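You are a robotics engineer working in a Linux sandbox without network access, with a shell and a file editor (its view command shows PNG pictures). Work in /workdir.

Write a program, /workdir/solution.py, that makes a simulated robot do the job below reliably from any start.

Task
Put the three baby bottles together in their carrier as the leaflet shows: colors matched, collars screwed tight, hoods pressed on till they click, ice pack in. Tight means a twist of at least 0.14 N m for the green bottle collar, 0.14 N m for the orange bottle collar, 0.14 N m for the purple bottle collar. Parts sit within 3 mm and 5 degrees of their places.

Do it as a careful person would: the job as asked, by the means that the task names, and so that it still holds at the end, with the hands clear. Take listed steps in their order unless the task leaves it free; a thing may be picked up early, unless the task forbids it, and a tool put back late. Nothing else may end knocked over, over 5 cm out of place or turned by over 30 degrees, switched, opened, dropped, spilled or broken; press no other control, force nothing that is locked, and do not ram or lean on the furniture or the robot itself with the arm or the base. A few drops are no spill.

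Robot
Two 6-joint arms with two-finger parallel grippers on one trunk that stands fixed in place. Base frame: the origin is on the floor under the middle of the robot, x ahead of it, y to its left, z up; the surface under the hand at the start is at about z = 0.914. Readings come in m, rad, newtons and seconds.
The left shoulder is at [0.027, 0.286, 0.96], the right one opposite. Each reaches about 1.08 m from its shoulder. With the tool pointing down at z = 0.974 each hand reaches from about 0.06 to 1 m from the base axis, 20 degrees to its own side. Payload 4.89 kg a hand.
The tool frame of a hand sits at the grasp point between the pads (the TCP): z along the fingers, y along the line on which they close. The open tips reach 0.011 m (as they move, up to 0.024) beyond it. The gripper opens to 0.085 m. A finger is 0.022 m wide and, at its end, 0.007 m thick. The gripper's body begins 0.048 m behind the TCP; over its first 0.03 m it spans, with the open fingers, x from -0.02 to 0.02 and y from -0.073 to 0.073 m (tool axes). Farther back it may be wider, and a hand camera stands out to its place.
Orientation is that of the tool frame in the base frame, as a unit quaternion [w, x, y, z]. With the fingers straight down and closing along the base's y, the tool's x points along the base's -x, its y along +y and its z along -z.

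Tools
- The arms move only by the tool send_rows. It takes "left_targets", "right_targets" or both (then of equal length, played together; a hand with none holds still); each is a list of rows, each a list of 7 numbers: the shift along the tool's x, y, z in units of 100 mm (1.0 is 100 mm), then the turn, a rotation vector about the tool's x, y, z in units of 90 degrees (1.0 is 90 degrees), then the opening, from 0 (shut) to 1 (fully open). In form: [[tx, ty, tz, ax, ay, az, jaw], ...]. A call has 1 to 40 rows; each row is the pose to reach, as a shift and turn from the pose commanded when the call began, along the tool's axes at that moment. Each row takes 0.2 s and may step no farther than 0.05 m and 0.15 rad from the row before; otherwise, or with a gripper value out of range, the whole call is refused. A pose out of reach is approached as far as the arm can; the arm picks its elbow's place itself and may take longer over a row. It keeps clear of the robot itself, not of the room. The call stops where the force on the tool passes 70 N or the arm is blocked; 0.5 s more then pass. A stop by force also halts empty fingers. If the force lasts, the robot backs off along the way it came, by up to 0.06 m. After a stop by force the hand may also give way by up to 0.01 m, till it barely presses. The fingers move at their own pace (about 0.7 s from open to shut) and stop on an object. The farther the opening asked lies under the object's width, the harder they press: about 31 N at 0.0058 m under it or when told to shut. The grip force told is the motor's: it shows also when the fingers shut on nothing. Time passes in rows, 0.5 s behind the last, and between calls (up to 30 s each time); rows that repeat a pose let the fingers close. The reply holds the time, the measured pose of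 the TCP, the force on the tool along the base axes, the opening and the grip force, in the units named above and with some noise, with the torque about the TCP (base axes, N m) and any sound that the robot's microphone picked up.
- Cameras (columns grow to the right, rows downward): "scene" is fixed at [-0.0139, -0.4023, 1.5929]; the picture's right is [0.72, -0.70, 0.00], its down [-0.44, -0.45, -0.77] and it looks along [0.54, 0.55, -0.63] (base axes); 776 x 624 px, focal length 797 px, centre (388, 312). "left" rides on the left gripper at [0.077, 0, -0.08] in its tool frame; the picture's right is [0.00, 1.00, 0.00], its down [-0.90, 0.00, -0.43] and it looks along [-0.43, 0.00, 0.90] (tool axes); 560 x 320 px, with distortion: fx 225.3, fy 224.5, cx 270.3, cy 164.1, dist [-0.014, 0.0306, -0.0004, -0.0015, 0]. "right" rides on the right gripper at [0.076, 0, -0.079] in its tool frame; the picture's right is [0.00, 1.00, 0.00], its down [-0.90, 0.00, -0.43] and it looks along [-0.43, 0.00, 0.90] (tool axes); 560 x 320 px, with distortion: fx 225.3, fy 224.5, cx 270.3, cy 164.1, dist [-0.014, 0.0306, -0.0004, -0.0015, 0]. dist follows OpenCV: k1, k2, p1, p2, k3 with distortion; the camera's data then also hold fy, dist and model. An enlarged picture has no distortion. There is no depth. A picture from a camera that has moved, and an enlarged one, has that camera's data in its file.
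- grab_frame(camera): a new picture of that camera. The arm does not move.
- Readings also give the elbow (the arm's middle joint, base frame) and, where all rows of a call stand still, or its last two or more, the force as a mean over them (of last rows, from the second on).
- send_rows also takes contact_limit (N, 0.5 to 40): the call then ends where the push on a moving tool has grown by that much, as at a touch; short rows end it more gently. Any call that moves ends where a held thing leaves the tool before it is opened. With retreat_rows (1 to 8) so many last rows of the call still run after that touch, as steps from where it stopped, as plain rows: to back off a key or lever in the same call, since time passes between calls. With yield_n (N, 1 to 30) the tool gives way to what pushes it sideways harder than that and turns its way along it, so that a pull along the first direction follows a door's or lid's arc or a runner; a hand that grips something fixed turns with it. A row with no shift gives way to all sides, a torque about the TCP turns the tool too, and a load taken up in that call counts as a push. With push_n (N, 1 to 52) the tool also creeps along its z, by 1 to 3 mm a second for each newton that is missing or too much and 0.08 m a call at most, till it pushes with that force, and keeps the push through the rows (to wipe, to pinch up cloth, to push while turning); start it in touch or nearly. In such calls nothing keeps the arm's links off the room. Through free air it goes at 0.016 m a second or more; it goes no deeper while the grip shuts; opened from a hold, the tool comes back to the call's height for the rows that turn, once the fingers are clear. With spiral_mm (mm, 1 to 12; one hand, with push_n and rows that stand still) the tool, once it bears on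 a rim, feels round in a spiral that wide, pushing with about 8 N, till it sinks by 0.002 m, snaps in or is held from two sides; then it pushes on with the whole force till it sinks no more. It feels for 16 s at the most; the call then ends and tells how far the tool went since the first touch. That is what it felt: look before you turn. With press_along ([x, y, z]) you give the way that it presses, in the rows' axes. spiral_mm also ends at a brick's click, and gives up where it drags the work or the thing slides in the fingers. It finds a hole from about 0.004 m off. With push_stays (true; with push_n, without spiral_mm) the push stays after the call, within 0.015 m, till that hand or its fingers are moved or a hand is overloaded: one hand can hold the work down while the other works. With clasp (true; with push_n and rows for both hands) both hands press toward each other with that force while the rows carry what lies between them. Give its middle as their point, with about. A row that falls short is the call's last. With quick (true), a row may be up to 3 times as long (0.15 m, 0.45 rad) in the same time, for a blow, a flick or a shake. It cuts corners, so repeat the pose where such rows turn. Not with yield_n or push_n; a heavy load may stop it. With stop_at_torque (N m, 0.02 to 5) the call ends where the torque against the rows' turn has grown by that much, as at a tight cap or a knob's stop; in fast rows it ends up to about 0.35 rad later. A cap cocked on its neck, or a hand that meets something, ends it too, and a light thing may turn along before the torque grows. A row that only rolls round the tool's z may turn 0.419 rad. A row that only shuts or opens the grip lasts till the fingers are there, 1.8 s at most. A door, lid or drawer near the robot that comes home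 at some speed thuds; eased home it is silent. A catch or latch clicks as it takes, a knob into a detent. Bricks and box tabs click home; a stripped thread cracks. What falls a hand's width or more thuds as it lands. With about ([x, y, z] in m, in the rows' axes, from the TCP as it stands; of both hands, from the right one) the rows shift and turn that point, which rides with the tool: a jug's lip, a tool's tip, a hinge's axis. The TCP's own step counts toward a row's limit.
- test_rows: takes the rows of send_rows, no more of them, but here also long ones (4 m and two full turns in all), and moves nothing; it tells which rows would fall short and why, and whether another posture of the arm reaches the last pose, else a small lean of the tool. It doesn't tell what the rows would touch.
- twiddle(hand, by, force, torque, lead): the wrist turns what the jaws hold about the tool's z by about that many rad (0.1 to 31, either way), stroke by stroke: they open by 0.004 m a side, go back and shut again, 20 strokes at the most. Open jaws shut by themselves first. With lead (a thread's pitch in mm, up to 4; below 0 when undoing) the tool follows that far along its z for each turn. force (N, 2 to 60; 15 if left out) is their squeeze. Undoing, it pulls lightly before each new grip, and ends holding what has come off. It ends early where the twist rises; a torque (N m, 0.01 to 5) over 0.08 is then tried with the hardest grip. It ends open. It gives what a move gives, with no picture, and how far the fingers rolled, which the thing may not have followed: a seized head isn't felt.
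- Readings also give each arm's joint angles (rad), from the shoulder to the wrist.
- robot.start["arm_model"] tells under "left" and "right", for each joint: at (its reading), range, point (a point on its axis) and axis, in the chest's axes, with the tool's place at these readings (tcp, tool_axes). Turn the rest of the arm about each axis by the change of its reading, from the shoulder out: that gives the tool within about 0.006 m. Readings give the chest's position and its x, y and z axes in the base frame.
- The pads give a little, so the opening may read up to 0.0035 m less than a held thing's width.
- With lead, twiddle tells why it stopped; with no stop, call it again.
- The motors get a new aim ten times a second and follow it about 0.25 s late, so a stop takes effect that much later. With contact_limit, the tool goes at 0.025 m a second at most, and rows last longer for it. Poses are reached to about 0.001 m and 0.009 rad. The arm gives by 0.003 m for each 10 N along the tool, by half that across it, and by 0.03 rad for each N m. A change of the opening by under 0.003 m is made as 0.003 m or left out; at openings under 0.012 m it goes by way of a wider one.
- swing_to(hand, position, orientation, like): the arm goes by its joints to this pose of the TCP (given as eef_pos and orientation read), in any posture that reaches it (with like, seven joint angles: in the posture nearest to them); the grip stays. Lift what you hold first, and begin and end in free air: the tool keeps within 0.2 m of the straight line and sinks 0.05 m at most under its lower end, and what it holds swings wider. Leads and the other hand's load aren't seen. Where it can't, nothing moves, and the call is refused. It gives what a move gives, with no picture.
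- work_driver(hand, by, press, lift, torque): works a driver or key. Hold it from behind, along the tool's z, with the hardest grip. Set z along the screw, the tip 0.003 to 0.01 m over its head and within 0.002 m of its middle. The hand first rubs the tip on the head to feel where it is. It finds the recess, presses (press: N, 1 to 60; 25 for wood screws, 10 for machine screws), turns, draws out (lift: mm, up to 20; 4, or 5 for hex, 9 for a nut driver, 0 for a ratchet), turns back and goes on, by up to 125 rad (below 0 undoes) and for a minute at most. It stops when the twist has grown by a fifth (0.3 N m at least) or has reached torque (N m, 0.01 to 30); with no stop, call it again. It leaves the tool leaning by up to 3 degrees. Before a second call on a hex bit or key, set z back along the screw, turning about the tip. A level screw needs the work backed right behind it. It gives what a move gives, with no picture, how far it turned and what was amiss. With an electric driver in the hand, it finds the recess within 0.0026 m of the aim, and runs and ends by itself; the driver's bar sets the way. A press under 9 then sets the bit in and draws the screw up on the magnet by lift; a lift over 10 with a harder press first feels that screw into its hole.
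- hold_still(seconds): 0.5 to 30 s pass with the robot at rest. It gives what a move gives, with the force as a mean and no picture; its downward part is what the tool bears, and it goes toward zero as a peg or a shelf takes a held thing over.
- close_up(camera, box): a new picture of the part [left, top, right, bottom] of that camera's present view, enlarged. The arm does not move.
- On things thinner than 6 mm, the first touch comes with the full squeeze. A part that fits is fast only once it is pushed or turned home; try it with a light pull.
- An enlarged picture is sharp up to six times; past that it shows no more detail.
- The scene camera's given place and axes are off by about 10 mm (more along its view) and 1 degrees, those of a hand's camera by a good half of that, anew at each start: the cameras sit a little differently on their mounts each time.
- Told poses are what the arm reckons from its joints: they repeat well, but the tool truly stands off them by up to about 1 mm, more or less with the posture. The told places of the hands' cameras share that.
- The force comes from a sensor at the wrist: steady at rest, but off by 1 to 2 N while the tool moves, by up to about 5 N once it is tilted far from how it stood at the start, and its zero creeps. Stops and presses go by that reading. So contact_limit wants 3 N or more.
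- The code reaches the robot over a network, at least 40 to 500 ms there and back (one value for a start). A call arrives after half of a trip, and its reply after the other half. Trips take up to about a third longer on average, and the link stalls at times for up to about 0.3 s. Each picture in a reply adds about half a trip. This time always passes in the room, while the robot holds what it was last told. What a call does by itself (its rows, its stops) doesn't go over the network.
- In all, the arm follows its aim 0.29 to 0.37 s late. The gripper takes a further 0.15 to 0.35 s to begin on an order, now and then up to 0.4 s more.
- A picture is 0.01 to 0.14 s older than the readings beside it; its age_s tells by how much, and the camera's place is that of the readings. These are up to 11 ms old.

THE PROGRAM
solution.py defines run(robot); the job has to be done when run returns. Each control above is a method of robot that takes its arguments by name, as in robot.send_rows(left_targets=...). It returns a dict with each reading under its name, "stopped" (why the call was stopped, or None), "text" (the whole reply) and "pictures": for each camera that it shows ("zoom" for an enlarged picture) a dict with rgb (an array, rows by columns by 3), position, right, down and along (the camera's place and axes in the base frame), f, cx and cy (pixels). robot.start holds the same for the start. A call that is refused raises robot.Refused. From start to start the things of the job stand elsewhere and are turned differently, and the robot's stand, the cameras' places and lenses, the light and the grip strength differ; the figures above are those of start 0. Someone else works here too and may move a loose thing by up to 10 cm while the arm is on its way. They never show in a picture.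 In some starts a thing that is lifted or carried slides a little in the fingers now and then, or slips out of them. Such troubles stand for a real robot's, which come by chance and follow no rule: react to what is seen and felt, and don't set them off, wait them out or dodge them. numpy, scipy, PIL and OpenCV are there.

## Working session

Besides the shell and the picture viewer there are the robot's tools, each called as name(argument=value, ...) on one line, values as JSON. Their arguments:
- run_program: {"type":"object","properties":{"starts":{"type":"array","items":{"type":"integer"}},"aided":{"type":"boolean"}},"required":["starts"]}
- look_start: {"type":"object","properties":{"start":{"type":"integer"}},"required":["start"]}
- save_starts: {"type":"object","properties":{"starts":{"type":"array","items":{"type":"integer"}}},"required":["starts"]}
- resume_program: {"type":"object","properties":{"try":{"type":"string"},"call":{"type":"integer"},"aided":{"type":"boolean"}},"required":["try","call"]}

Start 0 reads:
t: 0.0
left_eef_pos: [0.4344, 0.1904, 1.2276]
left_orientation: [-0.001, -0.001, 1.0, 0.0]
left_ft_force: [0.0, 0.0, 0.0]
left_wrist_torque: [0.0, 0.0, 0.0]
left_finger_gap: 0.0852
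left_grasp_force: 0.0
left_joint angles: [0.241, -0.148, 0.0, 1.489, 1.34, 1.571, 0.241]
left_elbow: [-0.003, 0.4282, 1.3802]
right_eef_pos: [0.4332, -0.1936, 1.2344]
right_orientation: [0.0, 0.0, 1.0, 0.0]
right_ft_force: [0.0, 0.0, 0.0]
right_wrist_torque: [0.0, 0.0, 0.0]
right_finger_gap: 0.0852
right_grasp_force: 0.2
right_joint angles: [0.232, -0.154, 0.0, 1.475, 1.321, 1.571, 0.232]
right_elbow: [-0.0041, -0.428, 1.3801]
chest position: [-0.0, 0.0001, 0.9599]
chest axes: [[1.0, 0.0004, 0.0], [-0.0004, 1.0, 0.0], [0.0, 0.0, 1.0]]
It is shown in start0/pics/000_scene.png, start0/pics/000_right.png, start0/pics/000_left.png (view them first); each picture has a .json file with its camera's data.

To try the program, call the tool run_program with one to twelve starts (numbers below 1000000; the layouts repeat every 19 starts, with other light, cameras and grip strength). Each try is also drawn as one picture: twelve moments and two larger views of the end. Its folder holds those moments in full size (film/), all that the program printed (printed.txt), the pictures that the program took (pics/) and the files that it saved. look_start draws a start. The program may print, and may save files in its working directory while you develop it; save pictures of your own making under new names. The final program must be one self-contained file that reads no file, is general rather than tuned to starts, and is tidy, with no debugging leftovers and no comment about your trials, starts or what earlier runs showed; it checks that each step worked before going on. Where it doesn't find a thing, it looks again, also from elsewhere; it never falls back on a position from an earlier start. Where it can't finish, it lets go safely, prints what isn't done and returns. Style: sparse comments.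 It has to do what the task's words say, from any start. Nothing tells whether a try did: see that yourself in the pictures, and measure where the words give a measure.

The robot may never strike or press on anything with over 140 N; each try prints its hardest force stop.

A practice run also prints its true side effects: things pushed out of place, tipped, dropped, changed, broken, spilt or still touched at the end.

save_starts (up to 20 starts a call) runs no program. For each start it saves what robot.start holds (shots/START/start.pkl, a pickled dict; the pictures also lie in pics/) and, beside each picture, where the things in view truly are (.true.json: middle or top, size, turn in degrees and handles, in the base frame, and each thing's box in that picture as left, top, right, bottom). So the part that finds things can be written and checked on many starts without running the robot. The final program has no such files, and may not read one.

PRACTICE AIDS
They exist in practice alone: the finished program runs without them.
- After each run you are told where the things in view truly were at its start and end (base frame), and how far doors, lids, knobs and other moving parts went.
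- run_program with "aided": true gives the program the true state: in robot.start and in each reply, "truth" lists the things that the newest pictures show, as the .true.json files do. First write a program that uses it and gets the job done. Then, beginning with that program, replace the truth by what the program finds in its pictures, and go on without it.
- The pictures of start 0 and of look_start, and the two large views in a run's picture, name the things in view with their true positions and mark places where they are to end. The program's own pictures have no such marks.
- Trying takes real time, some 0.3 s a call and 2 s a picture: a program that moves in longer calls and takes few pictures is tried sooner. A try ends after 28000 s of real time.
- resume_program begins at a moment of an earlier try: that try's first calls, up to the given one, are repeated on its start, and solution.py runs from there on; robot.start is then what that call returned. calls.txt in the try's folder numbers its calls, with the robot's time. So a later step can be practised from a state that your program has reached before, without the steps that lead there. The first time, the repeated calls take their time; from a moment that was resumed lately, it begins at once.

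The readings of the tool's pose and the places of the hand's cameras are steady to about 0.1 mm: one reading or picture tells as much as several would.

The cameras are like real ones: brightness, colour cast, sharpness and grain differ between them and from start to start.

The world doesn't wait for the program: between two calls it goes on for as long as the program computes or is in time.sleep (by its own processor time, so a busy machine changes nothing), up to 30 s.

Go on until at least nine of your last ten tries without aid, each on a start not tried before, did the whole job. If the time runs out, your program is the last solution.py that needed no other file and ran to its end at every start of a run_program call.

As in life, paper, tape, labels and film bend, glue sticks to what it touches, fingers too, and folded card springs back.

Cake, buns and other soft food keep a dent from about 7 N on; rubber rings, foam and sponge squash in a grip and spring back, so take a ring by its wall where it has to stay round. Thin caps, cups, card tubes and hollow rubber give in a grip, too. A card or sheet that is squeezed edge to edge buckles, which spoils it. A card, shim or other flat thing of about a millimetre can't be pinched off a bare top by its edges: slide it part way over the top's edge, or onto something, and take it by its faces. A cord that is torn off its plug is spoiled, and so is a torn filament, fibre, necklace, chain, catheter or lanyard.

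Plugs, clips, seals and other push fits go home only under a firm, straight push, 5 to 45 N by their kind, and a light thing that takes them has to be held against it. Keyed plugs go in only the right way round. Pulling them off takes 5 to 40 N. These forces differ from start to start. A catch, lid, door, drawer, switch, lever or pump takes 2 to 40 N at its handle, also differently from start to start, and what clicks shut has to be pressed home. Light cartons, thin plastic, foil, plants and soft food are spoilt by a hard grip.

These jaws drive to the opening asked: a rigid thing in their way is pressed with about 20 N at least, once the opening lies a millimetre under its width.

```bash
cd /workdir; ls -laR . | head -50; cat start0/pics/*.json; nproc; free -g; python3 -c "import cv2, scipy, numpy; print(cv2.__version__, scipy.__version__, numpy.__version__)"; python3 --version; pip list 2>/dev/null
```

```text
.:
total 16
drwxr-xr-x  4 agent agent 4096 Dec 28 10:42 .
drwxr-xr-x 22 root  root  4096 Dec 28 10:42 ..
drwxr-xr-x  2 agent agent 4096 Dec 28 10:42 pics
drwxr-xr-x  3 agent agent 4096 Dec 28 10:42 start0

./pics:
total 8
drwxr-xr-x 2 agent agent 4096 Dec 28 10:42 .
drwxr-xr-x 4 agent agent 4096 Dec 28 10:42 ..

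./start0:
total 12
drwxr-xr-x 3 agent agent 4096 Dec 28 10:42 .
drwxr-xr-x 4 agent agent 4096 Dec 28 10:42 ..
drwxr-xr-x 2 agent agent 4096 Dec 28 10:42 pics

./start0/pics:
total 1400
drwxr-xr-x 2 agent agent   4096 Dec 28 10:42 .
drwxr-xr-x 3 agent agent   4096 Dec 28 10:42 ..
-rw-r--r-- 1 agent agent    274 Jan  1  1970 000_left.json
-rw-r--r-- 1 agent agent 298205 Jan  1  1970 000_left.png
-rw-r--r-- 1 agent agent    277 Jan  1  1970 000_right.json
-rw-r--r-- 1 agent agent 297953 Jan  1  1970 000_right.png
-rw-r--r-- 1 agent agent    199 Jan  1  1970 000_scene.json
-rw-r--r-- 1 agent agent 813391 Jan  1  1970 000_scene.png
{"position": [0.357, 0.1899, 1.309], "right": [-0.0002, 1.0, -0.0009], "down": [0.9029, 0.0005, 0.4299], "along": [0.4299, -0.0007, -0.9029], "f": 225.3, "cx": 270.3, "cy": 164.1, "fy": 224.5, "dist": [-0.014, 0.0306, -0.0004, -0.0015, 0], "model": "radial", "age_s": 0.016}{"position": [0.3568, -0.1933, 1.3139], "right": [-0.0001, 1.0, -0.0005], "down": [0.9027, 0.0004, 0.4302], "along": [0.4302, -0.0004, -0.9027], "f": 225.3, "cx": 270.3, "cy": 164.1, "fy": 224.5, "dist": [-0.014, 0.0306, -0.0004, -0.0015, 0], "model": "radial", "age_s": 0.045}{"position": [-0.0139, -0.4023, 1.5929], "right": [0.7161, -0.698, 0.0], "down": [-0.4426, -0.4541, -0.7732], "along": [0.5397, 0.5537, -0.6341], "f": 797.1, "cx": 388.0, "cy": 312.0, "age_s": 0.072}2
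               total        used        free      shared  buff/cache   available
Mem:               3           0           3           0           0           3
Swap:              0           0           0
4.12.0 1.16.1 2.3.5
Python 3.13.15
```

View /workdir/start0/pics/000_scene.png

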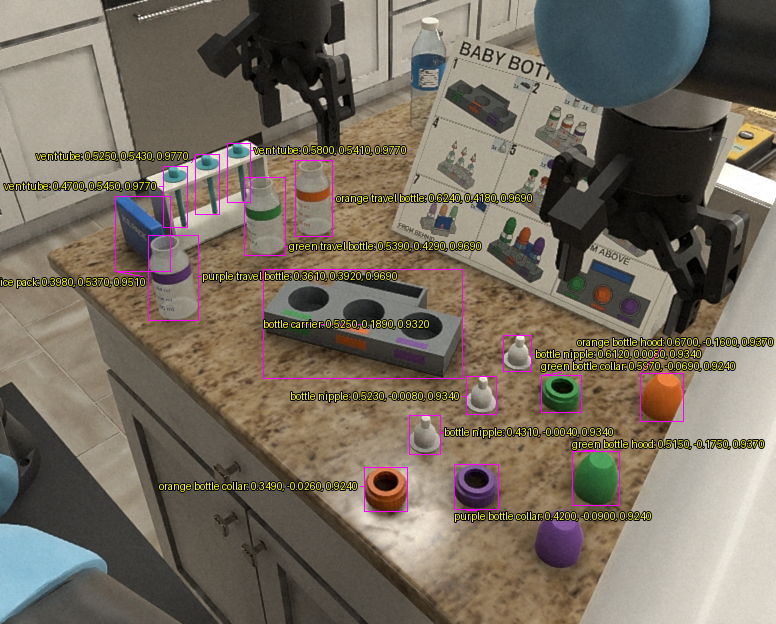

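View /workdir/start0/pics/000_right.png

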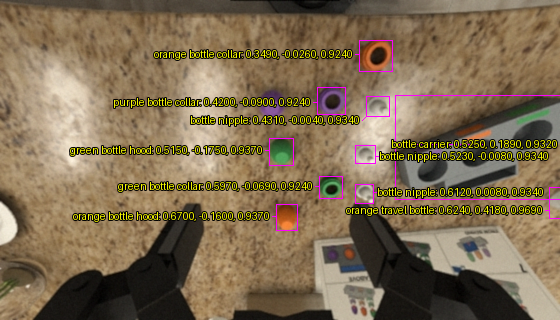

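View /workdir/start0/pics/000_left.png

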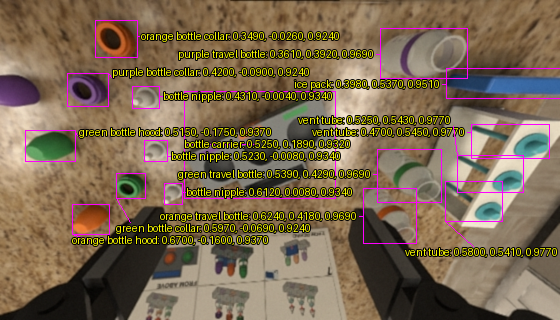

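save_starts(starts=[0,1,2,3,4,5,6,7,8,9,10,11,12,13,14,15,16,17,18])

```text
shots/0: start.pkl, pics/000_scene.true.json, pics/000_right.true.json, pics/000_left.true.json
shots/1: start.pkl, pics/000_scene.true.json, pics/000_right.true.json, pics/000_left.true.json
shots/2: start.pkl, pics/000_scene.true.json, pics/000_right.true.json, pics/000_left.true.json
shots/3: start.pkl, pics/000_scene.true.json, pics/000_right.true.json, pics/000_left.true.json
shots/4: start.pkl, pics/000_scene.true.json, pics/000_right.true.json, pics/000_left.true.json
shots/5: start.pkl, pics/000_scene.true.json, pics/000_right.true.json, pics/000_left.true.json
shots/6: start.pkl, pics/000_scene.true.json, pics/000_right.true.json, pics/000_left.true.json
shots/7: start.pkl, pics/000_scene.true.json, pics/000_right.true.json, pics/000_left.true.json
shots/8: start.pkl, pics/000_scene.true.json, pics/000_right.true.json, pics/000_left.true.json
shots/9: start.pkl, pics/000_scene.true.json, pics/000_right.true.json, pics/000_left.true.json
shots/10: start.pkl, pics/000_scene.true.json, pics/000_right.true.json, pics/000_left.true.json
shots/11: start.pkl, pics/000_scene.true.json, pics/000_right.true.json, pics/000_left.true.json
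shots/12: start.pkl, pics/000_scene.true.json, pics/000_right.true.json, pics/000_left.true.json
shots/13: start.pkl, pics/000_scene.true.json, pics/000_right.true.json, pics/000_left.true.json
shots/14: start.pkl, pics/000_scene.true.json, pics/000_right.true.json, pics/000_left.true.json
shots/15: start.pkl, pics/000_scene.true.json, pics/000_right.true.json, pics/000_left.true.json
shots/16: start.pkl, pics/000_scene.true.json, pics/000_right.true.json, pics/000_left.true.json
shots/17: start.pkl, pics/000_scene.true.json, pics/000_right.true.json, pics/000_left.true.json
shots/18: start.pkl, pics/000_scene.true.json, pics/000_right.true.json, pics/000_left.true.json
```

```bash
cd /workdir; ls -R shots/0; cat shots/0/pics/000_scene.true.json; echo; python3 -c "
import pickle,pprint
d=pickle.load(open('shots/0/start.pkl','rb'))
for k,v in d.items():
    if k=='pictures':
        for c,p in v.items(): print(c,{a:(b if a!='rgb' else b.shape) for a,b in p.items()})
    else: print(k, repr(v))
"
```

```text
shots/0:
pics
start.pkl

shots/0/pics:
000_left.json
000_left.png
000_left.true.json
000_right.json
000_right.png
000_right.true.json
000_scene.json
000_scene.png
000_scene.true.json
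{"time_s": 0.0, "things": [{"name": "bottle carrier", "centre": [0.525, 0.189, 0.932], "size": [0.244, 0.122, 0.036], "yaw": -64.0, "tilt": 0, "foot_top_z": [0.914, 0.95], "box": [263, 269, 462, 378]}, {"name": "green travel bottle", "centre": [0.539, 0.429, 0.969], "size": [0.052, 0.052, 0.11], "yaw": -109.0, "tilt": 0, "foot_top_z": [0.914, 1.024], "box": [244, 177, 285, 255]}, {"name": "vent tube", "centre": [0.47, 0.545, 0.977], "size": [0.035, 0.034, 0.099], "yaw": -92.0, "tilt": 0, "foot_top_z": [0.928, 1.027], "box": [163, 166, 187, 227]}, {"name": "bottle nipple", "centre": [0.431, -0.004, 0.934], "size": [0.035, 0.033, 0.041], "yaw": -91.0, "tilt": 0, "foot_top_z": [0.914, 0.955], "box": [409, 415, 440, 454]}, {"name": "orange travel bottle", "centre": [0.624, 0.418, 0.969], "size": [0.052, 0.052, 0.11], "yaw": -95.0, "tilt": 0, "foot_top_z": [0.914, 1.024], "box": [295, 160, 332, 236]}, {"name": "vent tube", "centre": [0.525, 0.543, 0.977], "size": [0.035, 0.034, 0.099], "yaw": -92.0, "tilt": 0, "foot_top_z": [0.928, 1.027], "box": [195, 154, 219, 214]}, {"name": "bottle nipple", "centre": [0.523, -0.008, 0.934], "size": [0.035, 0.033, 0.041], "yaw": -101.0, "tilt": 0, "foot_top_z": [0.914, 0.955], "box": [466, 376, 496, 414]}, {"name": "purple travel bottle", "centre": [0.361, 0.392, 0.969], "size": [0.052, 0.052, 0.11], "yaw": -80.0, "tilt": 0, "foot_top_z": [0.914, 1.024], "box": [148, 235, 198, 320]}, {"name": "vent tube", "centre": [0.58, 0.541, 0.977], "size": [0.035, 0.034, 0.099], "yaw": -92.0, "tilt": 0, "foot_top_z": [0.928, 1.027], "box": [227, 143, 250, 202]}, {"name": "bottle nipple", "centre": [0.612, 0.008, 0.934], "size": [0.035, 0.033, 0.041], "yaw": -77.0, "tilt": 0, "foot_top_z": [0.914, 0.955], "box": [503, 335, 531, 371]}, {"name": "ice pack",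 "centre": [0.398, 0.537, 0.951], "size": [0.11, 0.02, 0.075], "yaw": -93.0, "tilt": 0, "foot_top_z": [0.914, 0.989], "box": [115, 196, 170, 271]}, {"name": "green bottle collar", "centre": [0.597, -0.069, 0.924], "size": [0.045, 0.045, 0.021], "yaw": -92.0, "tilt": 0, "foot_top_z": [0.914, 0.935], "box": [541, 375, 581, 412]}, {"name": "green bottle hood", "centre": [0.515, -0.175, 0.937], "size": [0.045, 0.045, 0.046], "yaw": -84.0, "tilt": 0, "foot_top_z": [0.914, 0.96], "box": [572, 451, 619, 505]}, {"name": "orange bottle collar", "centre": [0.349, -0.026, 0.924], "size": [0.045, 0.045, 0.021], "yaw": -94.0, "tilt": 0, "foot_top_z": [0.914, 0.935], "box": [364, 467, 407, 511]}, {"name": "orange bottle hood", "centre": [0.67, -0.16, 0.937], "size": [0.045, 0.045, 0.046], "yaw": -113.0, "tilt": 0, "foot_top_z": [0.914, 0.96], "box": [640, 373, 683, 421]}, {"name": "purple bottle collar", "centre": [0.42, -0.09, 0.924], "size": [0.045, 0.045, 0.021], "yaw": -123.0, "tilt": 0, "foot_top_z": [0.914, 0.935], "box": [454, 464, 498, 509]}]}
stopped None
text 't: 0.0\nleft_eef_pos: [0.4344, 0.1904, 1.2276]\nleft_orientation: [-0.001, -0.001, 1.0, 0.0]\nleft_ft_force: [0.0, 0.0, 0.0]\nleft_wrist_torque: [0.0, 0.0, 0.0]\nleft_finger_gap: 0.0852\nleft_grasp_force: 0.0\nleft_joint angles: [0.241, -0.148, 0.0, 1.489, 1.34, 1.571, 0.241]\nleft_elbow: [-0.003, 0.4282, 1.3802]\nright_eef_pos: [0.4332, -0.1936, 1.2344]\nright_orientation: [0.0, 0.0, 1.0, 0.0]\nright_ft_force: [0.0, 0.0, 0.0]\nright_wrist_torque: [0.0, 0.0, 0.0]\nright_finger_gap: 0.0852\nright_grasp_force: 0.2\nright_joint angles: [0.232, -0.154, 0.0, 1.475, 1.321, 1.571, 0.232]\nright_elbow: [-0.0041, -0.428, 1.3801]\nchest position: [-0.0, 0.0001, 0.9599]\nchest axes: [[1.0, 0.0004, 0.0], [-0.0004, 1.0, 0.0], [0.0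, 0.0, 1.0]]'
t 0.0
left_eef_pos [0.4344, 0.1904, 1.2276]
left_orientation [-0.001, -0.001, 1.0, 0.0]
left_ft_force [0.0, 0.0, 0.0]
left_wrist_torque [0.0, 0.0, 0.0]
left_finger_gap 0.0852
left_grasp_force 0.0
left_joint angles [0.241, -0.148, 0.0, 1.489, 1.34, 1.571, 0.241]
left_elbow [-0.003, 0.4282, 1.3802]
right_eef_pos [0.4332, -0.1936, 1.2344]
right_orientation [0.0, 0.0, 1.0, 0.0]
right_ft_force [0.0, 0.0, 0.0]
right_wrist_torque [0.0, 0.0, 0.0]
right_finger_gap 0.0852
right_grasp_force 0.2
right_joint angles [0.232, -0.154, 0.0, 1.475, 1.321, 1.571, 0.232]
right_elbow [-0.0041, -0.428, 1.3801]
chest position [-0.0, 0.0001, 0.9599]
chest axes [[1.0, 0.0004, 0.0], [-0.0004, 1.0, 0.0], [0.0, 0.0, 1.0]]
scene {'position': array([-0.0139, -0.4023,  1.5929]), 'right': array([ 0.7161, -0.698 ,  0.    ]), 'down': array([-0.4426, -0.4541, -0.7732]), 'along': array([ 0.5397,  0.5537, -0.6341]), 'f': 797.1, 'cx': 388.0, 'cy': 312.0, 'age_s': 0.072, 'rgb': (624, 776, 3)}
right {'position': array([ 0.3568, -0.1933,  1.3139]), 'right': array([-1.e-04,  1.e+00, -5.e-04]), 'down': array([9.027e-01, 4.000e-04, 4.302e-01]), 'along': array([ 4.302e-01, -4.000e-04, -9.027e-01]), 'f': 225.3, 'cx': 270.3, 'cy': 164.1, 'fy': 224.5, 'dist': array([-0.014 ,  0.0306, -0.0004, -0.0015,  0.    ]), 'model': 'radial', 'age_s': 0.045, 'rgb': (320, 560, 3)}
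left {'position': array([0.357 , 0.1899, 1.309 ]), 'right': array([-2.e-04,  1.e+00, -9.e-04]), 'down': array([9.029e-01, 5.000e-04, 4.299e-01]), 'along': array([ 4.299e-01, -7.000e-04, -9.029e-01]), 'f': 225.3, 'cx': 270.3, 'cy': 164.1, 'fy': 224.5, 'dist': array([-0.014 ,  0.0306, -0.0004, -0.0015,  0.    ]), 'model': 'radial', 'age_s': 0.016, 'rgb': (320, 560, 3)}
arm_model {'left': {'at': [0.23998, -0.14888, 0.0, 1.48964, 1.33971, 1.57062, 0.24086], 'range': [[-2.96706, 2.96706], [-1.65806, 1.95477], [0.0, 0.0], [0.03491, 2.86234], [-1.15192, 4.76475], [-2.96706, 2.96706], [-3.05433, 3.05433]], 'point': [[0.06, 0.42, 0.0], [0.0272, 0.286, 0.0], [0.0272, 0.286, 0.0], [-0.0029, 0.4282, 0.4203], [0.3678, 0.3374, 0.5097], [0.3376, 0.2141, 0.5097], [0.4347, 0.1903, 0.4096]], 'axis': [[0.0, 0.0, -1.0], [0.2378, 0.9713, 0.0], [0.0, 0.0, 0.0], [0.2378, 0.9713, 0.0], [-0.2378, -0.9713, 0.0], [0.9713, -0.2378, -0.001], [0.001, 0.0, 1.0]], 'slides': [False, False, False, False, False, False, False], 'tcp': [0.4345, 0.1903, 0.2676], 'tool_axes': [[-1.0, -0.0008, 0.001], [-0.0008, 1.0, 0.0], [-0.001, 0.0, -1.0]]}, 'right': {'at': [0.23265, -0.15307, 0.0, 1.47533, 1.32174, 1.57027, 0.2323], 'range': [[-2.96706, 2.96706], [-1.65806, 1.95477], [0.0, 0.0], [0.03491, 2.86234], [-1.15192, 4.76475], [-2.96706, 2.96706], [-3.05433, 3.05433]], 'point': [[0.06, -0.42, 0.0], [0.0282, -0.2857, 0.0], [0.0282, -0.2857, 0.0], [-0.0046, -0.4281, 0.42], [0.3651, -0.3405, 0.5164], [0.3358, -0.2169, 0.5164], [0.433, -0.1939, 0.4164]], 'axis': [[0.0, 0.0, 1.0], [-0.2306, 0.9731, 0.0], [0.0, 0.0, 0.0], [-0.2306, 0.9731, 0.0], [0.2306, -0.9731, 0.0], [-0.9731, -0.2306, 0.0006], [-0.0007, 0.0004, -1.0]], 'slides': [False, False, False, False, False, False, False], 'tcp': [0.4329, -0.1938, 0.2743], 'tool_axes':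 [[-1.0, -0.0003, 0.0007], [-0.0003, 1.0, 0.0004], [-0.0007, 0.0004, -1.0]]}}
```

```bash
cd /workdir; mkdir -p dev view; cat > dev/mont.py <<'E'
import sys, numpy as np, cv2
def mont(files, cols, scale=1.0, out='view/m.png', labels=None):
    ims=[cv2.imread(f) if isinstance(f,str) else f for f in files]
    ims=[cv2.resize(i,None,fx=scale,fy=scale,interpolation=cv2.INTER_AREA if scale<1 else cv2.INTER_CUBIC) for i in ims]
    h=max(i.shape[0] for i in ims); w=max(i.shape[1] for i in ims)
    rows=(len(ims)+cols-1)//cols
    M=np.zeros((rows*h,cols*w,3),np.uint8)
    for k,i in enumerate(ims):
        r,c=divmod(k,cols); M[r*h:r*h+i.shape[0],c*w:c*w+i.shape[1]]=i
        lab=labels[k] if labels else (files[k].split('/')[-1] if isinstance(files[k],str) else str(k))
        cv2.putText(M,str(lab),(c*w+4,r*h+14),0,0.45,(0,255,255),1)
    cv2.imwrite(out,M)
if __name__=='__main__':
    mont(sys.argv[4:],int(sys.argv[2]),float(sys.argv[3]),sys.argv[1])
E
python3 - <<'E'
import sys; sys.path.insert(0,'dev')
from mont import mont
mont([f'shots/{i}/pics/000_scene.png' for i in range(0,6)],3,0.8,'view/a.png',list(range(6)))
mont([f'shots/{i}/pics/000_scene.png' for i in range(6,19)],4,0.6,'view/b.png',list(range(6,19)))
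E
```

```text
(no output)
```

View /workdir/view/a.png

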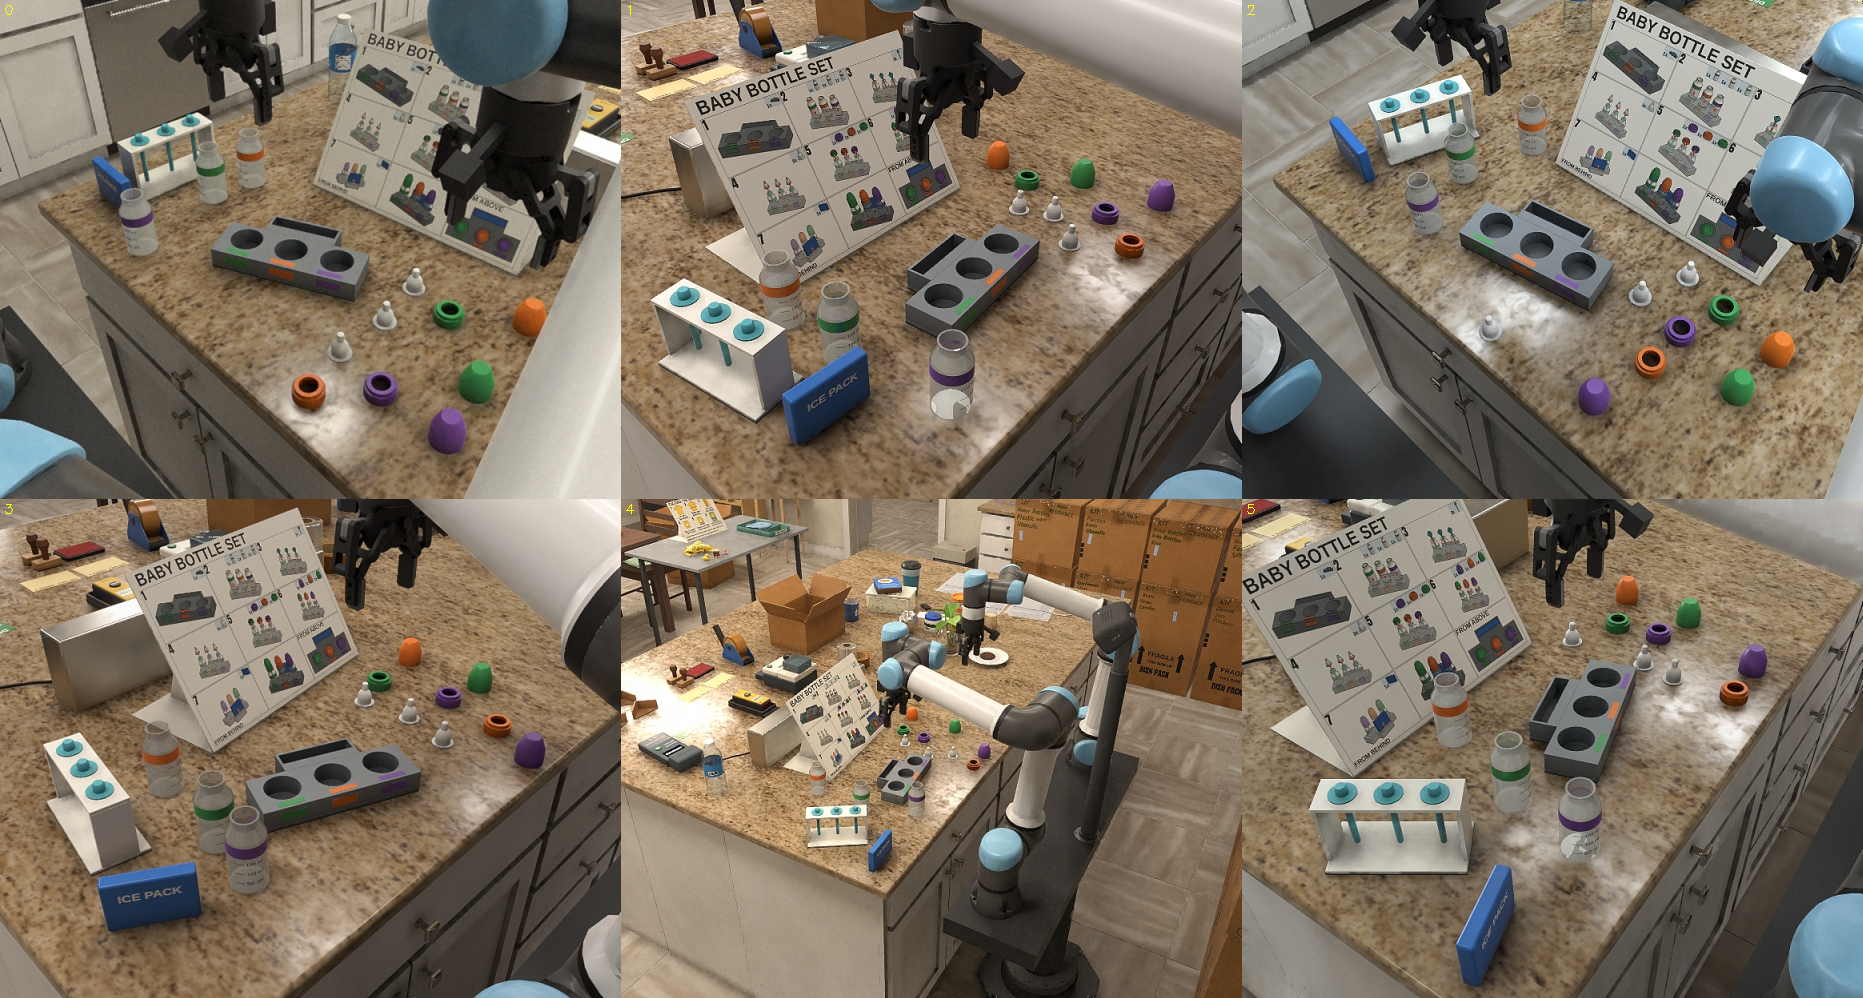

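View /workdir/view/b.png

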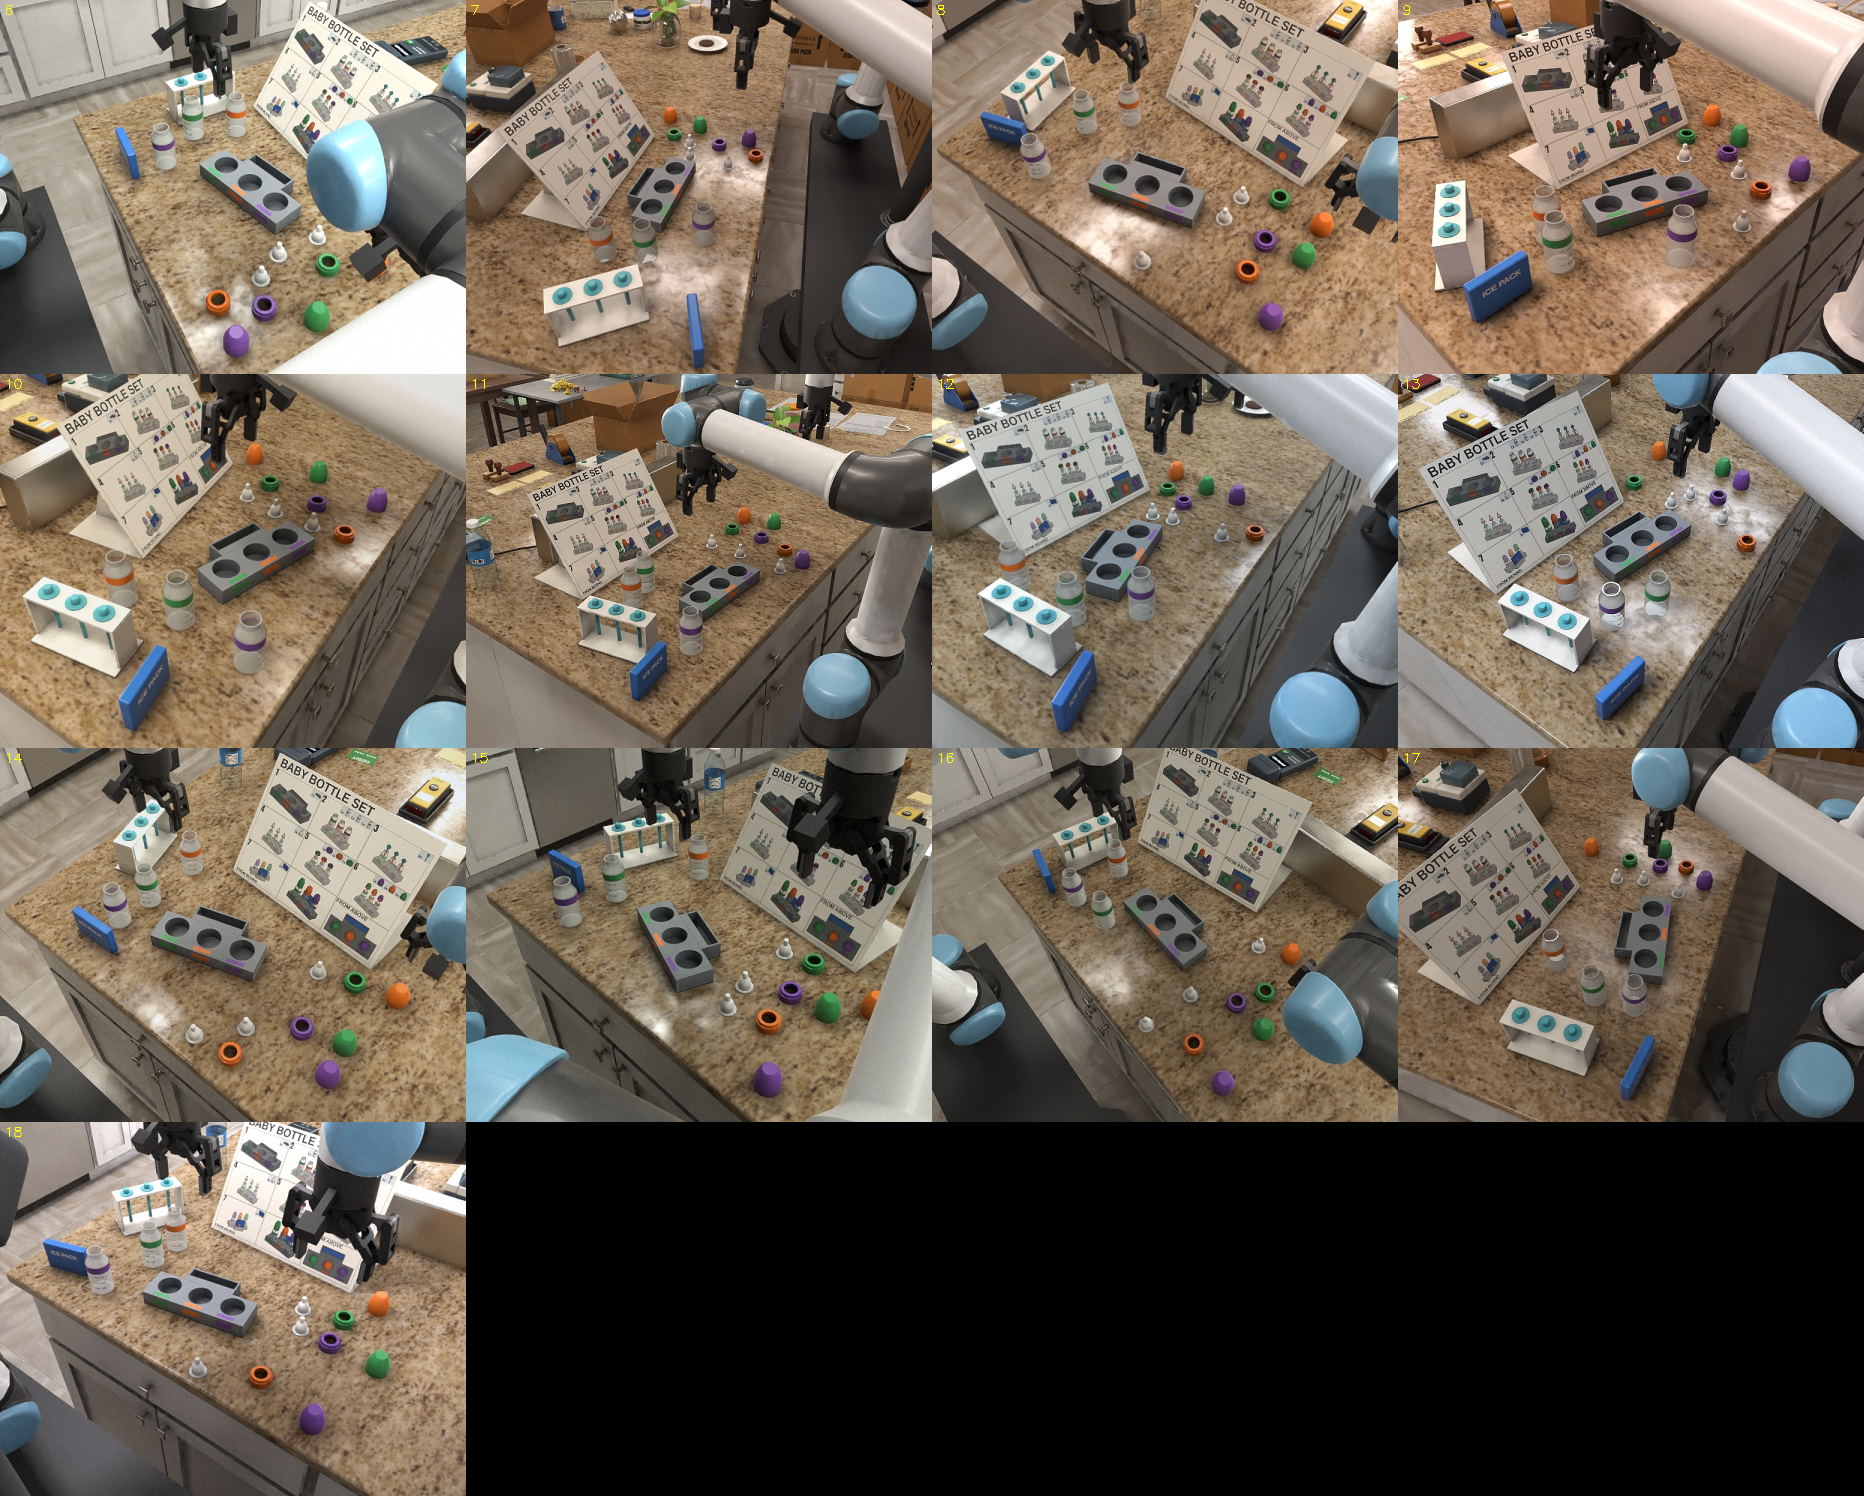

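```bash
cd /workdir; python3 - <<'E'
import json,pickle,numpy as np
from collections import defaultdict
A=defaultdict(list)
for s in range(19):
    seen={}
    for c in ['scene','left','right']:
        for t in json.load(open(f'shots/{s}/pics/000_{c}.true.json'))['things']:
            seen[(t['name'],tuple(t['centre']))]=t
    d=pickle.load(open(f'shots/{s}/start.pkl','rb'))
    print(s,len(seen),d['left_eef_pos'],d['right_eef_pos'],d['chest position'],d['chest axes'][0],np.round(d['pictures']['scene']['position'],2),d['pictures']['scene']['f'], d['pictures']['left']['f'],d['pictures']['left']['rgb'].shape)
    for (n,c),t in seen.items(): A[n].append((s,*c,t['yaw'],t['foot_top_z'][0],*t['size']))
for n,v in A.items():
    v=np.array(v); print(n,len(v),'min',v[:,1:].min(0),'max',v[:,1:].max(0))
E
```

```text
0 16 [0.4344, 0.1904, 1.2276] [0.4332, -0.1936, 1.2344] [-0.0, 0.0001, 0.9599] [1.0, 0.0004, 0.0] [-0.01 -0.4   1.59] 797.1 225.3 (320, 560, 3)
1 16 [0.4963, 0.2607, 1.18] [0.4319, -0.1952, 1.2498] [0.0, 0.0, 0.96] [1.0, 0.0004, 0.0] [0.02 0.81 1.53] 814.7 225.3 (320, 560, 3)
2 16 [0.483, 0.2845, 1.2318] [0.5322, -0.177, 1.1834] [-0.0001, -0.0, 0.96] [1.0, 0.0, 0.0] [ 0.01 -0.31  1.8 ] 857.2 225.3 (320, 560, 3)
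3 16 [0.4375, 0.1818, 1.2432] [0.451, -0.1468, 1.2389] [0.0001, 0.0, 0.9602] [1.0, 0.0004, 0.0] [-0.03  0.77  1.54] 857.2 225.3 (320, 560, 3)
4 16 [0.4962, 0.2607, 1.2094] [0.447, -0.1577, 1.2506] [-0.0002, -0.0001, 0.96] [1.0, 0.0004, 0.0] [-0.44  1.8   2.28] 857.2 225.3 (320, 560, 3)
5 16 [0.5198, 0.2103, 1.1687] [0.5097, -0.2339, 1.176] [0.0001, -0.0001, 0.9601] [1.0, 0.0, 0.0] [0.08 0.87 1.59] 835.6 225.3 (320, 560, 3)
6 16 [0.5077, 0.2386, 1.1968] [0.5128, -0.2821, 1.196] [0.0, 0.0001, 0.96] [1.0, 0.0, 0.0] [ 0.18 -0.47  1.68] 790.8 225.3 (320, 560, 3)
7 16 [0.369, 0.1188, 1.263] [0.4974, -0.2582, 1.2312] [-0.0001, -0.0002, 0.9601] [1.0, 0.0, 0.0] [0.29 0.88 1.64] 637.6 225.3 (320, 560, 3)
8 16 [0.5092, 0.2347, 1.2197] [0.4939, -0.265, 1.1926] [0.0001, 0.0001, 0.9601] [1.0, 0.0, 0.0] [ 0.03 -0.25  1.81] 828.8 225.3 (320, 560, 3)
9 16 [0.4973, 0.2586, 1.2004] [0.5126, -0.282, 1.2004] [-0.0001, -0.0, 0.9601] [1.0, 0.0, 0.0] [-0.04  0.8   1.55] 857.2 225.3 (320, 560, 3)
10 16 [0.5136, 0.2245, 1.203] [0.5336, -0.2813, 1.1684] [-0.0, 0.0, 0.96] [1.0, 0.0, 0.0] [0.12 0.83 1.58] 837.6 225.3 (320, 560, 3)
11 16 [0.5048, 0.2436, 1.1841] [0.4307, -0.1981, 1.2366] [0.0, -0.0002, 0.96] [1.0, 0.0004, 0.0] [-0.16  1.14  1.71] 857.2 225.3 (320, 560, 3)
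12 16 [0.4277, 0.2052, 1.2521] [0.4459, -0.162, 1.2051] [0.0, -0.0, 0.96] [1.0, 0.0, 0.0] [0.05 0.86 1.6 ] 780.6 225.3 (320, 560, 3)
13 16 [0.4331, 0.1928, 1.2282] [0.5894, -0.2362, 1.1658] [0.0, 0.0, 0.9601] [1.0, 0.0, 0.0] [0.15 0.8  1.69] 741.6 225.3 (320, 560, 3)
14 16 [0.525, 0.3098, 1.2215] [0.5865, -0.2408, 1.1678] [-0.0002, -0.0, 0.9601] [1.0, 0.0, 0.0] [ 0.04 -0.29  1.83] 857.2 225.3 (320, 560, 3)
15 16 [0.517, 0.2163, 1.1661] [0.4385, -0.1799, 1.265] [0.0, 0.0, 0.96] [1.0, 0.0004, 0.0] [-0.03 -0.4   1.61] 797.0 225.3 (320, 560, 3)
16 16 [0.4838, 0.2833, 1.2413] [0.5037, -0.2448, 1.189] [0.0001, 0.0002, 0.96] [1.0, 0.0, 0.0] [ 0.16 -0.29  1.81] 685.0 225.3 (320, 560, 3)
17 16 [0.449, 0.1537, 1.2258] [0.4357, -0.1887, 1.2552] [-0.0, -0.0, 0.9599] [1.0, 0.0, 0.0] [0.28 0.77 1.72] 667.6 225.3 (320, 560, 3)
18 16 [0.4369, 0.1856, 1.2458] [0.3655, -0.1307, 1.2625] [0.0, 0.0002, 0.96] [1.0, 0.0, 0.0] [-0.12 -0.32  1.67] 809.2 225.3 (320, 560, 3)
bottle carrier 19 min [ 4.72e-01  1.56e-01  9.32e-01 -1.13e+02  9.14e-01  2.44e-01  1.22e-01
  3.60e-02] max [ 5.84e-01  2.02e-01  9.32e-01 -6.40e+01  9.14e-01  2.44e-01  1.22e-01
  3.60e-02]
green travel bottle 19 min [ 4.18e-01  2.98e-01  9.69e-01 -1.10e+02  9.14e-01  5.20e-02  5.20e-02
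  1.10e-01] max [ 6.47e-01  4.29e-01  9.69e-01 -7.10e+01  9.14e-01  5.20e-02  5.20e-02
  1.10e-01]
vent tube 57 min [ 4.70e-01  4.75e-01  9.77e-01 -1.21e+02  9.28e-01  3.50e-02  3.40e-02
  9.90e-02] max [ 7.25e-01  5.57e-01  9.77e-01 -5.60e+01  9.28e-01  3.50e-02  3.40e-02
  9.90e-02]
bottle nipple 57 min [ 3.25e-01 -7.10e-02  9.34e-01 -1.28e+02  9.14e-01  3.50e-02  3.30e-02
  4.10e-02] max [ 6.86e-01  1.24e-01  9.34e-01 -5.40e+01  9.14e-01  3.50e-02  3.30e-02
  4.10e-02]
orange travel bottle 19 min [ 5.67e-01  3.11e-01  9.69e-01 -1.08e+02  9.14e-01  5.20e-02  5.20e-02
  1.10e-01] max [ 7.25e-01  4.29e-01  9.69e-01 -5.50e+01  9.14e-01  5.20e-02  5.20e-02
  1.10e-01]
purple travel bottle 19 min [ 3.61e-01  2.52e-01  9.69e-01 -1.29e+02  9.14e-01  5.20e-02  5.20e-02
  1.10e-01] max [ 4.77e-01  4.22e-01  9.69e-01 -5.40e+01  9.14e-01  5.20e-02  5.20e-02
  1.10e-01]
ice pack 19 min [ 3.63e-01  3.94e-01  9.51e-01 -1.21e+02  9.14e-01  1.10e-01  2.00e-02
  7.50e-02] max [ 5.17e-01  5.65e-01  9.51e-01 -6.90e+01  9.14e-01  1.10e-01  2.00e-02
  7.50e-02]
green bottle collar 19 min [ 5.97e-01 -1.18e-01  9.24e-01 -1.18e+02  9.14e-01  4.50e-02  4.50e-02
  2.10e-02] max [ 6.97e-01 -1.50e-02  9.24e-01 -6.00e+01  9.14e-01  4.50e-02  4.50e-02
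  2.10e-02]
green bottle hood 19 min [ 5.08e-01 -2.24e-01  9.37e-01 -1.16e+02  9.14e-01  4.50e-02  4.50e-02
  4.60e-02] max [ 5.45e-01 -1.57e-01  9.37e-01 -6.90e+01  9.14e-01  4.50e-02  4.50e-02
  4.60e-02]
orange bottle collar 19 min [ 3.39e-01 -1.24e-01  9.24e-01 -1.16e+02  9.14e-01  4.50e-02  4.50e-02
  2.10e-02] max [ 4.57e-01  2.50e-02  9.24e-01 -6.00e+01  9.14e-01  4.50e-02  4.50e-02
  2.10e-02]
orange bottle hood 19 min [ 5.98e-01 -2.21e-01  9.37e-01 -1.26e+02  9.14e-01  4.50e-02  4.50e-02
  4.60e-02] max [ 7.28e-01 -7.00e-02  9.37e-01 -6.90e+01  9.14e-01  4.50e-02  4.50e-02
  4.60e-02]
purple bottle collar 19 min [ 4.20e-01 -1.34e-01  9.24e-01 -1.25e+02  9.14e-01  4.50e-02  4.50e-02
  2.10e-02] max [ 5.82e-01 -7.50e-02  9.24e-01 -6.20e+01  9.14e-01  4.50e-02  4.50e-02
  2.10e-02]
```

look_start(start=8)

```text
t: 0.0
left_eef_pos: [0.5092, 0.2347, 1.2197]
left_orientation: [0.0, 0.0, 1.0, 0.001]
left_ft_force: [0.0, 0.0, 0.0]
left_wrist_torque: [0.0, 0.0, 0.0]
left_finger_gap: 0.0853
left_grasp_force: 0.0
left_joint angles: [0.113, -0.04, 0.0, 1.414, 1.374, 1.573, 0.113]
left_elbow: [0.0421, 0.4149, 1.3851]
right_eef_pos: [0.4939, -0.265, 1.1926]
right_orientation: [0.0, 0.0, 1.0, 0.0]
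right_ft_force: [0.0, 0.0, 0.0]
right_wrist_torque: [0.0, 0.0, 0.0]
right_finger_gap: 0.0853
right_grasp_force: 0.0
right_joint angles: [0.047, -0.112, 0.0, 1.55, 1.436, 1.571, 0.047]
right_elbow: [0.0119, -0.4152, 1.3821]
chest position: [0.0001, 0.0001, 0.9601]
chest axes: [[1.0, 0.0, 0.0], [0.0, 1.0, 0.0], [0.0, 0.0, 1.0]]
pictures: runs/002_start8/pics/000_scene.png, runs/002_start8/pics/000_right.png, runs/002_start8/pics/000_left.png
```

```bash
cd /workdir; cat > solution.py <<'E'
import numpy as np
def run(robot):
    print([m for m in dir(robot) if not m.startswith('_')])
    import inspect
    for m in dir(robot):
        if not m.startswith('_') and callable(getattr(robot,m)):
            try: print(m, inspect.signature(getattr(robot,m)))
            except Exception as e: print(m,e)
    print(robot.start.get('truth'))
    p=robot.start['pictures']['scene']
    def px(P):
        d=np.array(P)-p['position']; z=d@p['along']
        return p['cx']+p['f']*(d@p['right'])/z, p['cy']+p['f']*(d@p['down'])/z
    for box in [[390,0,730,300],[400,0,570,140],[520,40,700,200],[390,100,560,250],[500,160,680,310],[250,240,470,400],[460,290,660,470],[70,80,240,220],[130,120,370,310]]:
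        r=robot.close_up(camera='scene',box=box)
        print(r['text'], {k:(v if k!='rgb' else v.shape) for k,v in r['pictures']['zoom'].items()}, r.keys())
    r=robot.close_up(camera='left',box=[200,60,400,220])
    print(r['text'], {k:(v if k!='rgb' else v.shape) for k,v in r['pictures']['zoom'].items()})
    r=robot.grab_frame(camera='left')
    print(r['text'], r.keys())
    r=robot.send_rows(left_targets=[[0,0,-0.1,0,0,0,1]])
    print(r['text'], r.keys(), r['pictures'].keys())
    r=robot.hold_still(seconds=1)
    print(r['text'], r.keys(), r['pictures'].keys())
E
```

```text
(no output)
```

run_program(starts=[8], aided=true)

```text
start 8: the program ran to its end; ended at 6 s after 13 calls; force stops 0; side effects: none; picture: runs/003_start8/film.png
truly, at the start (base frame, m): bottle carrier middle [0.501, 0.156, 0.932], turned -77.0 degrees; green travel bottle middle [0.556, 0.395, 0.969], turned -108.0 degrees; vent tube middle [0.494, 0.54, 0.977], turned -85.0 degrees; bottle nipple middle [0.346, 0.058, 0.934], turned -71.0 degrees; orange travel bottle middle [0.639, 0.325, 0.969], turned -80.0 degrees; vent tube middle [0.548, 0.544, 0.977], turned -85.0 degrees; bottle nipple middle [0.529, -0.019, 0.934], turned -104.0 degrees; purple travel bottle middle [0.391, 0.393, 0.969], turned -68.0 degrees; vent tube middle [0.603, 0.549, 0.977], turned -85.0 degrees; bottle nipple middle [0.597, -0.02, 0.934], turned -100.0 degrees; ice pack middle [0.413, 0.518, 0.951], turned -75.0 degrees; green bottle collar middle [0.638, -0.091, 0.924], turned -60.0 degrees; green bottle hood middle [0.543, -0.198, 0.937], turned -110.0 degrees; orange bottle collar middle [0.449, -0.124, 0.924], turned -116.0 degrees; orange bottle hood middle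 [0.628, -0.195, 0.937], turned -70.0 degrees; purple bottle collar middle [0.529, -0.118, 0.924], turned -76.0 degrees
truly, at the end (base frame, m): bottle carrier middle [0.501, 0.156, 0.932], turned -77.0 degrees; green travel bottle middle [0.556, 0.395, 0.969], turned -108.0 degrees; vent tube middle [0.494, 0.54, 0.977], turned -85.0 degrees; bottle nipple middle [0.346, 0.058, 0.934], turned -71.0 degrees; orange travel bottle middle [0.639, 0.325, 0.969], turned -80.0 degrees; vent tube middle [0.548, 0.544, 0.977], turned -85.0 degrees; bottle nipple middle [0.529, -0.019, 0.934], turned -104.0 degrees; purple travel bottle middle [0.391, 0.393, 0.969], turned -68.0 degrees; vent tube middle [0.603, 0.549, 0.977], turned -85.0 degrees; bottle nipple middle [0.597, -0.02, 0.934], turned -100.0 degrees; ice pack middle [0.413, 0.518, 0.951], turned -75.0 degrees; green bottle collar middle [0.638, -0.091, 0.924], turned -60.0 degrees; green bottle hood middle [0.543, -0.198, 0.937], turned -110.0 degrees; orange bottle collar middle [0.449, -0.124, 0.924], turned -116.0 degrees; orange bottle hood middle [0.628, -0.195, 0.937], turned -70.0 degrees; purple bottle collar middle [0.529, -0.118, 0.924], turned -76.0 degrees
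uth', 'pictures'])
t: 4.2
left_eef_pos: [0.5091, 0.2346, 1.2293]
left_orientation: [0.0, 0.0, 1.0, 0.001]
left_ft_force: [0.4, 0.7, -0.4]
left_wrist_torque: [-0.12, 0.06, -0.01]
left_finger_gap: 0.0853
left_grasp_force: 0.0
left_joint angles: [0.113, -0.037, 0.0, 1.384, 1.347, 1.573, 0.113]
left_elbow: [0.044, 0.415, 1.3849]
right_eef_pos: [0.4939, -0.265, 1.1926]
right_orientation: [0.0, 0.0, 1.0, 0.0]
right_ft_force: [0.0, 0.0, 0.2]
right_wrist_torque: [0.0, 0.0, 0.0]
right_finger_gap: 0.0853
right_grasp_force: 0.1
right_joint angles: [0.047, -0.112, 0.0, 1.55, 1.436, 1.571, 0.047]
right_elbow: [0.0119, -0.4152, 1.3821]
left joints allow a turn about the tool's z of: [3.142, -2.793]
chest position: [0.0001, 0.0001, 0.9601]
chest axes: [[1.0, 0.0, 0.0], [0.0, 1.0, 0.0], [0.0, 0.0, 1.0]] dict_keys(['stopped', 'text', 't', 'left_eef_pos', 'left_orientation', 'left_ft_force', 'left_wrist_torque', 'left_finger_gap', 'left_grasp_force', 'left_joint angles', 'left_elbow', 'right_eef_pos', 'right_orientation', 'right_ft_force', 'right_wrist_torque', 'right_finger_gap', 'right_grasp_force', 'right_joint angles', 'right_elbow', "left joints allow a turn about the tool's z of", 'chest position', 'chest axes', 'truth', 'pictures']) dict_keys([])
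t: 5.9
left_eef_pos: [0.5091, 0.2346, 1.2293]
left_orientation: [0.0, 0.0, 1.0, 0.001]
left_ft_force: [0.4, 0.8, -0.5]
left_mean force: [0.29, 0.77, -0.22]
left_wrist_torque: [-0.13, 0.07, -0.02]
left_finger_gap: 0.0853
left_grasp_force: 0.1
left_joint angles: [0.113, -0.037, 0.0, 1.384, 1.347, 1.573, 0.113]
left_elbow: [0.044, 0.415, 1.3849]
right_eef_pos: [0.4939, -0.265, 1.1926]
right_orientation: [0.0, 0.0, 1.0, 0.0]
right_ft_force: [-0.1, 0.1, -0.2]
right_mean force: [-0.02, 0.04, -0.03]
right_wrist_torque: [-0.02, -0.02, 0.0]
right_finger_gap: 0.0853
right_grasp_force: 0.0
right_joint angles: [0.047, -0.112, 0.0, 1.55, 1.436, 1.571, 0.047]
right_elbow: [0.0119, -0.4152, 1.3821]
chest position: [0.0001, 0.0001, 0.9601]
chest axes: [[1.0, 0.0, 0.0], [0.0, 1.0, 0.0], [0.0, 0.0, 1.0]] dict_keys(['stopped', 'text', 't', 'left_eef_pos', 'left_orientation', 'left_ft_force', 'left_mean force', 'left_wrist_torque', 'left_finger_gap', 'left_grasp_force', 'left_joint angles', 'left_elbow', 'right_eef_pos', 'right_orientation', 'right_ft_force', 'right_mean force', 'right_wrist_torque', 'right_finger_gap', 'right_grasp_force', 'right_joint angles', 'right_elbow', 'chest position', 'chest axes', 'truth', 'pictures']) dict_keys([])
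```

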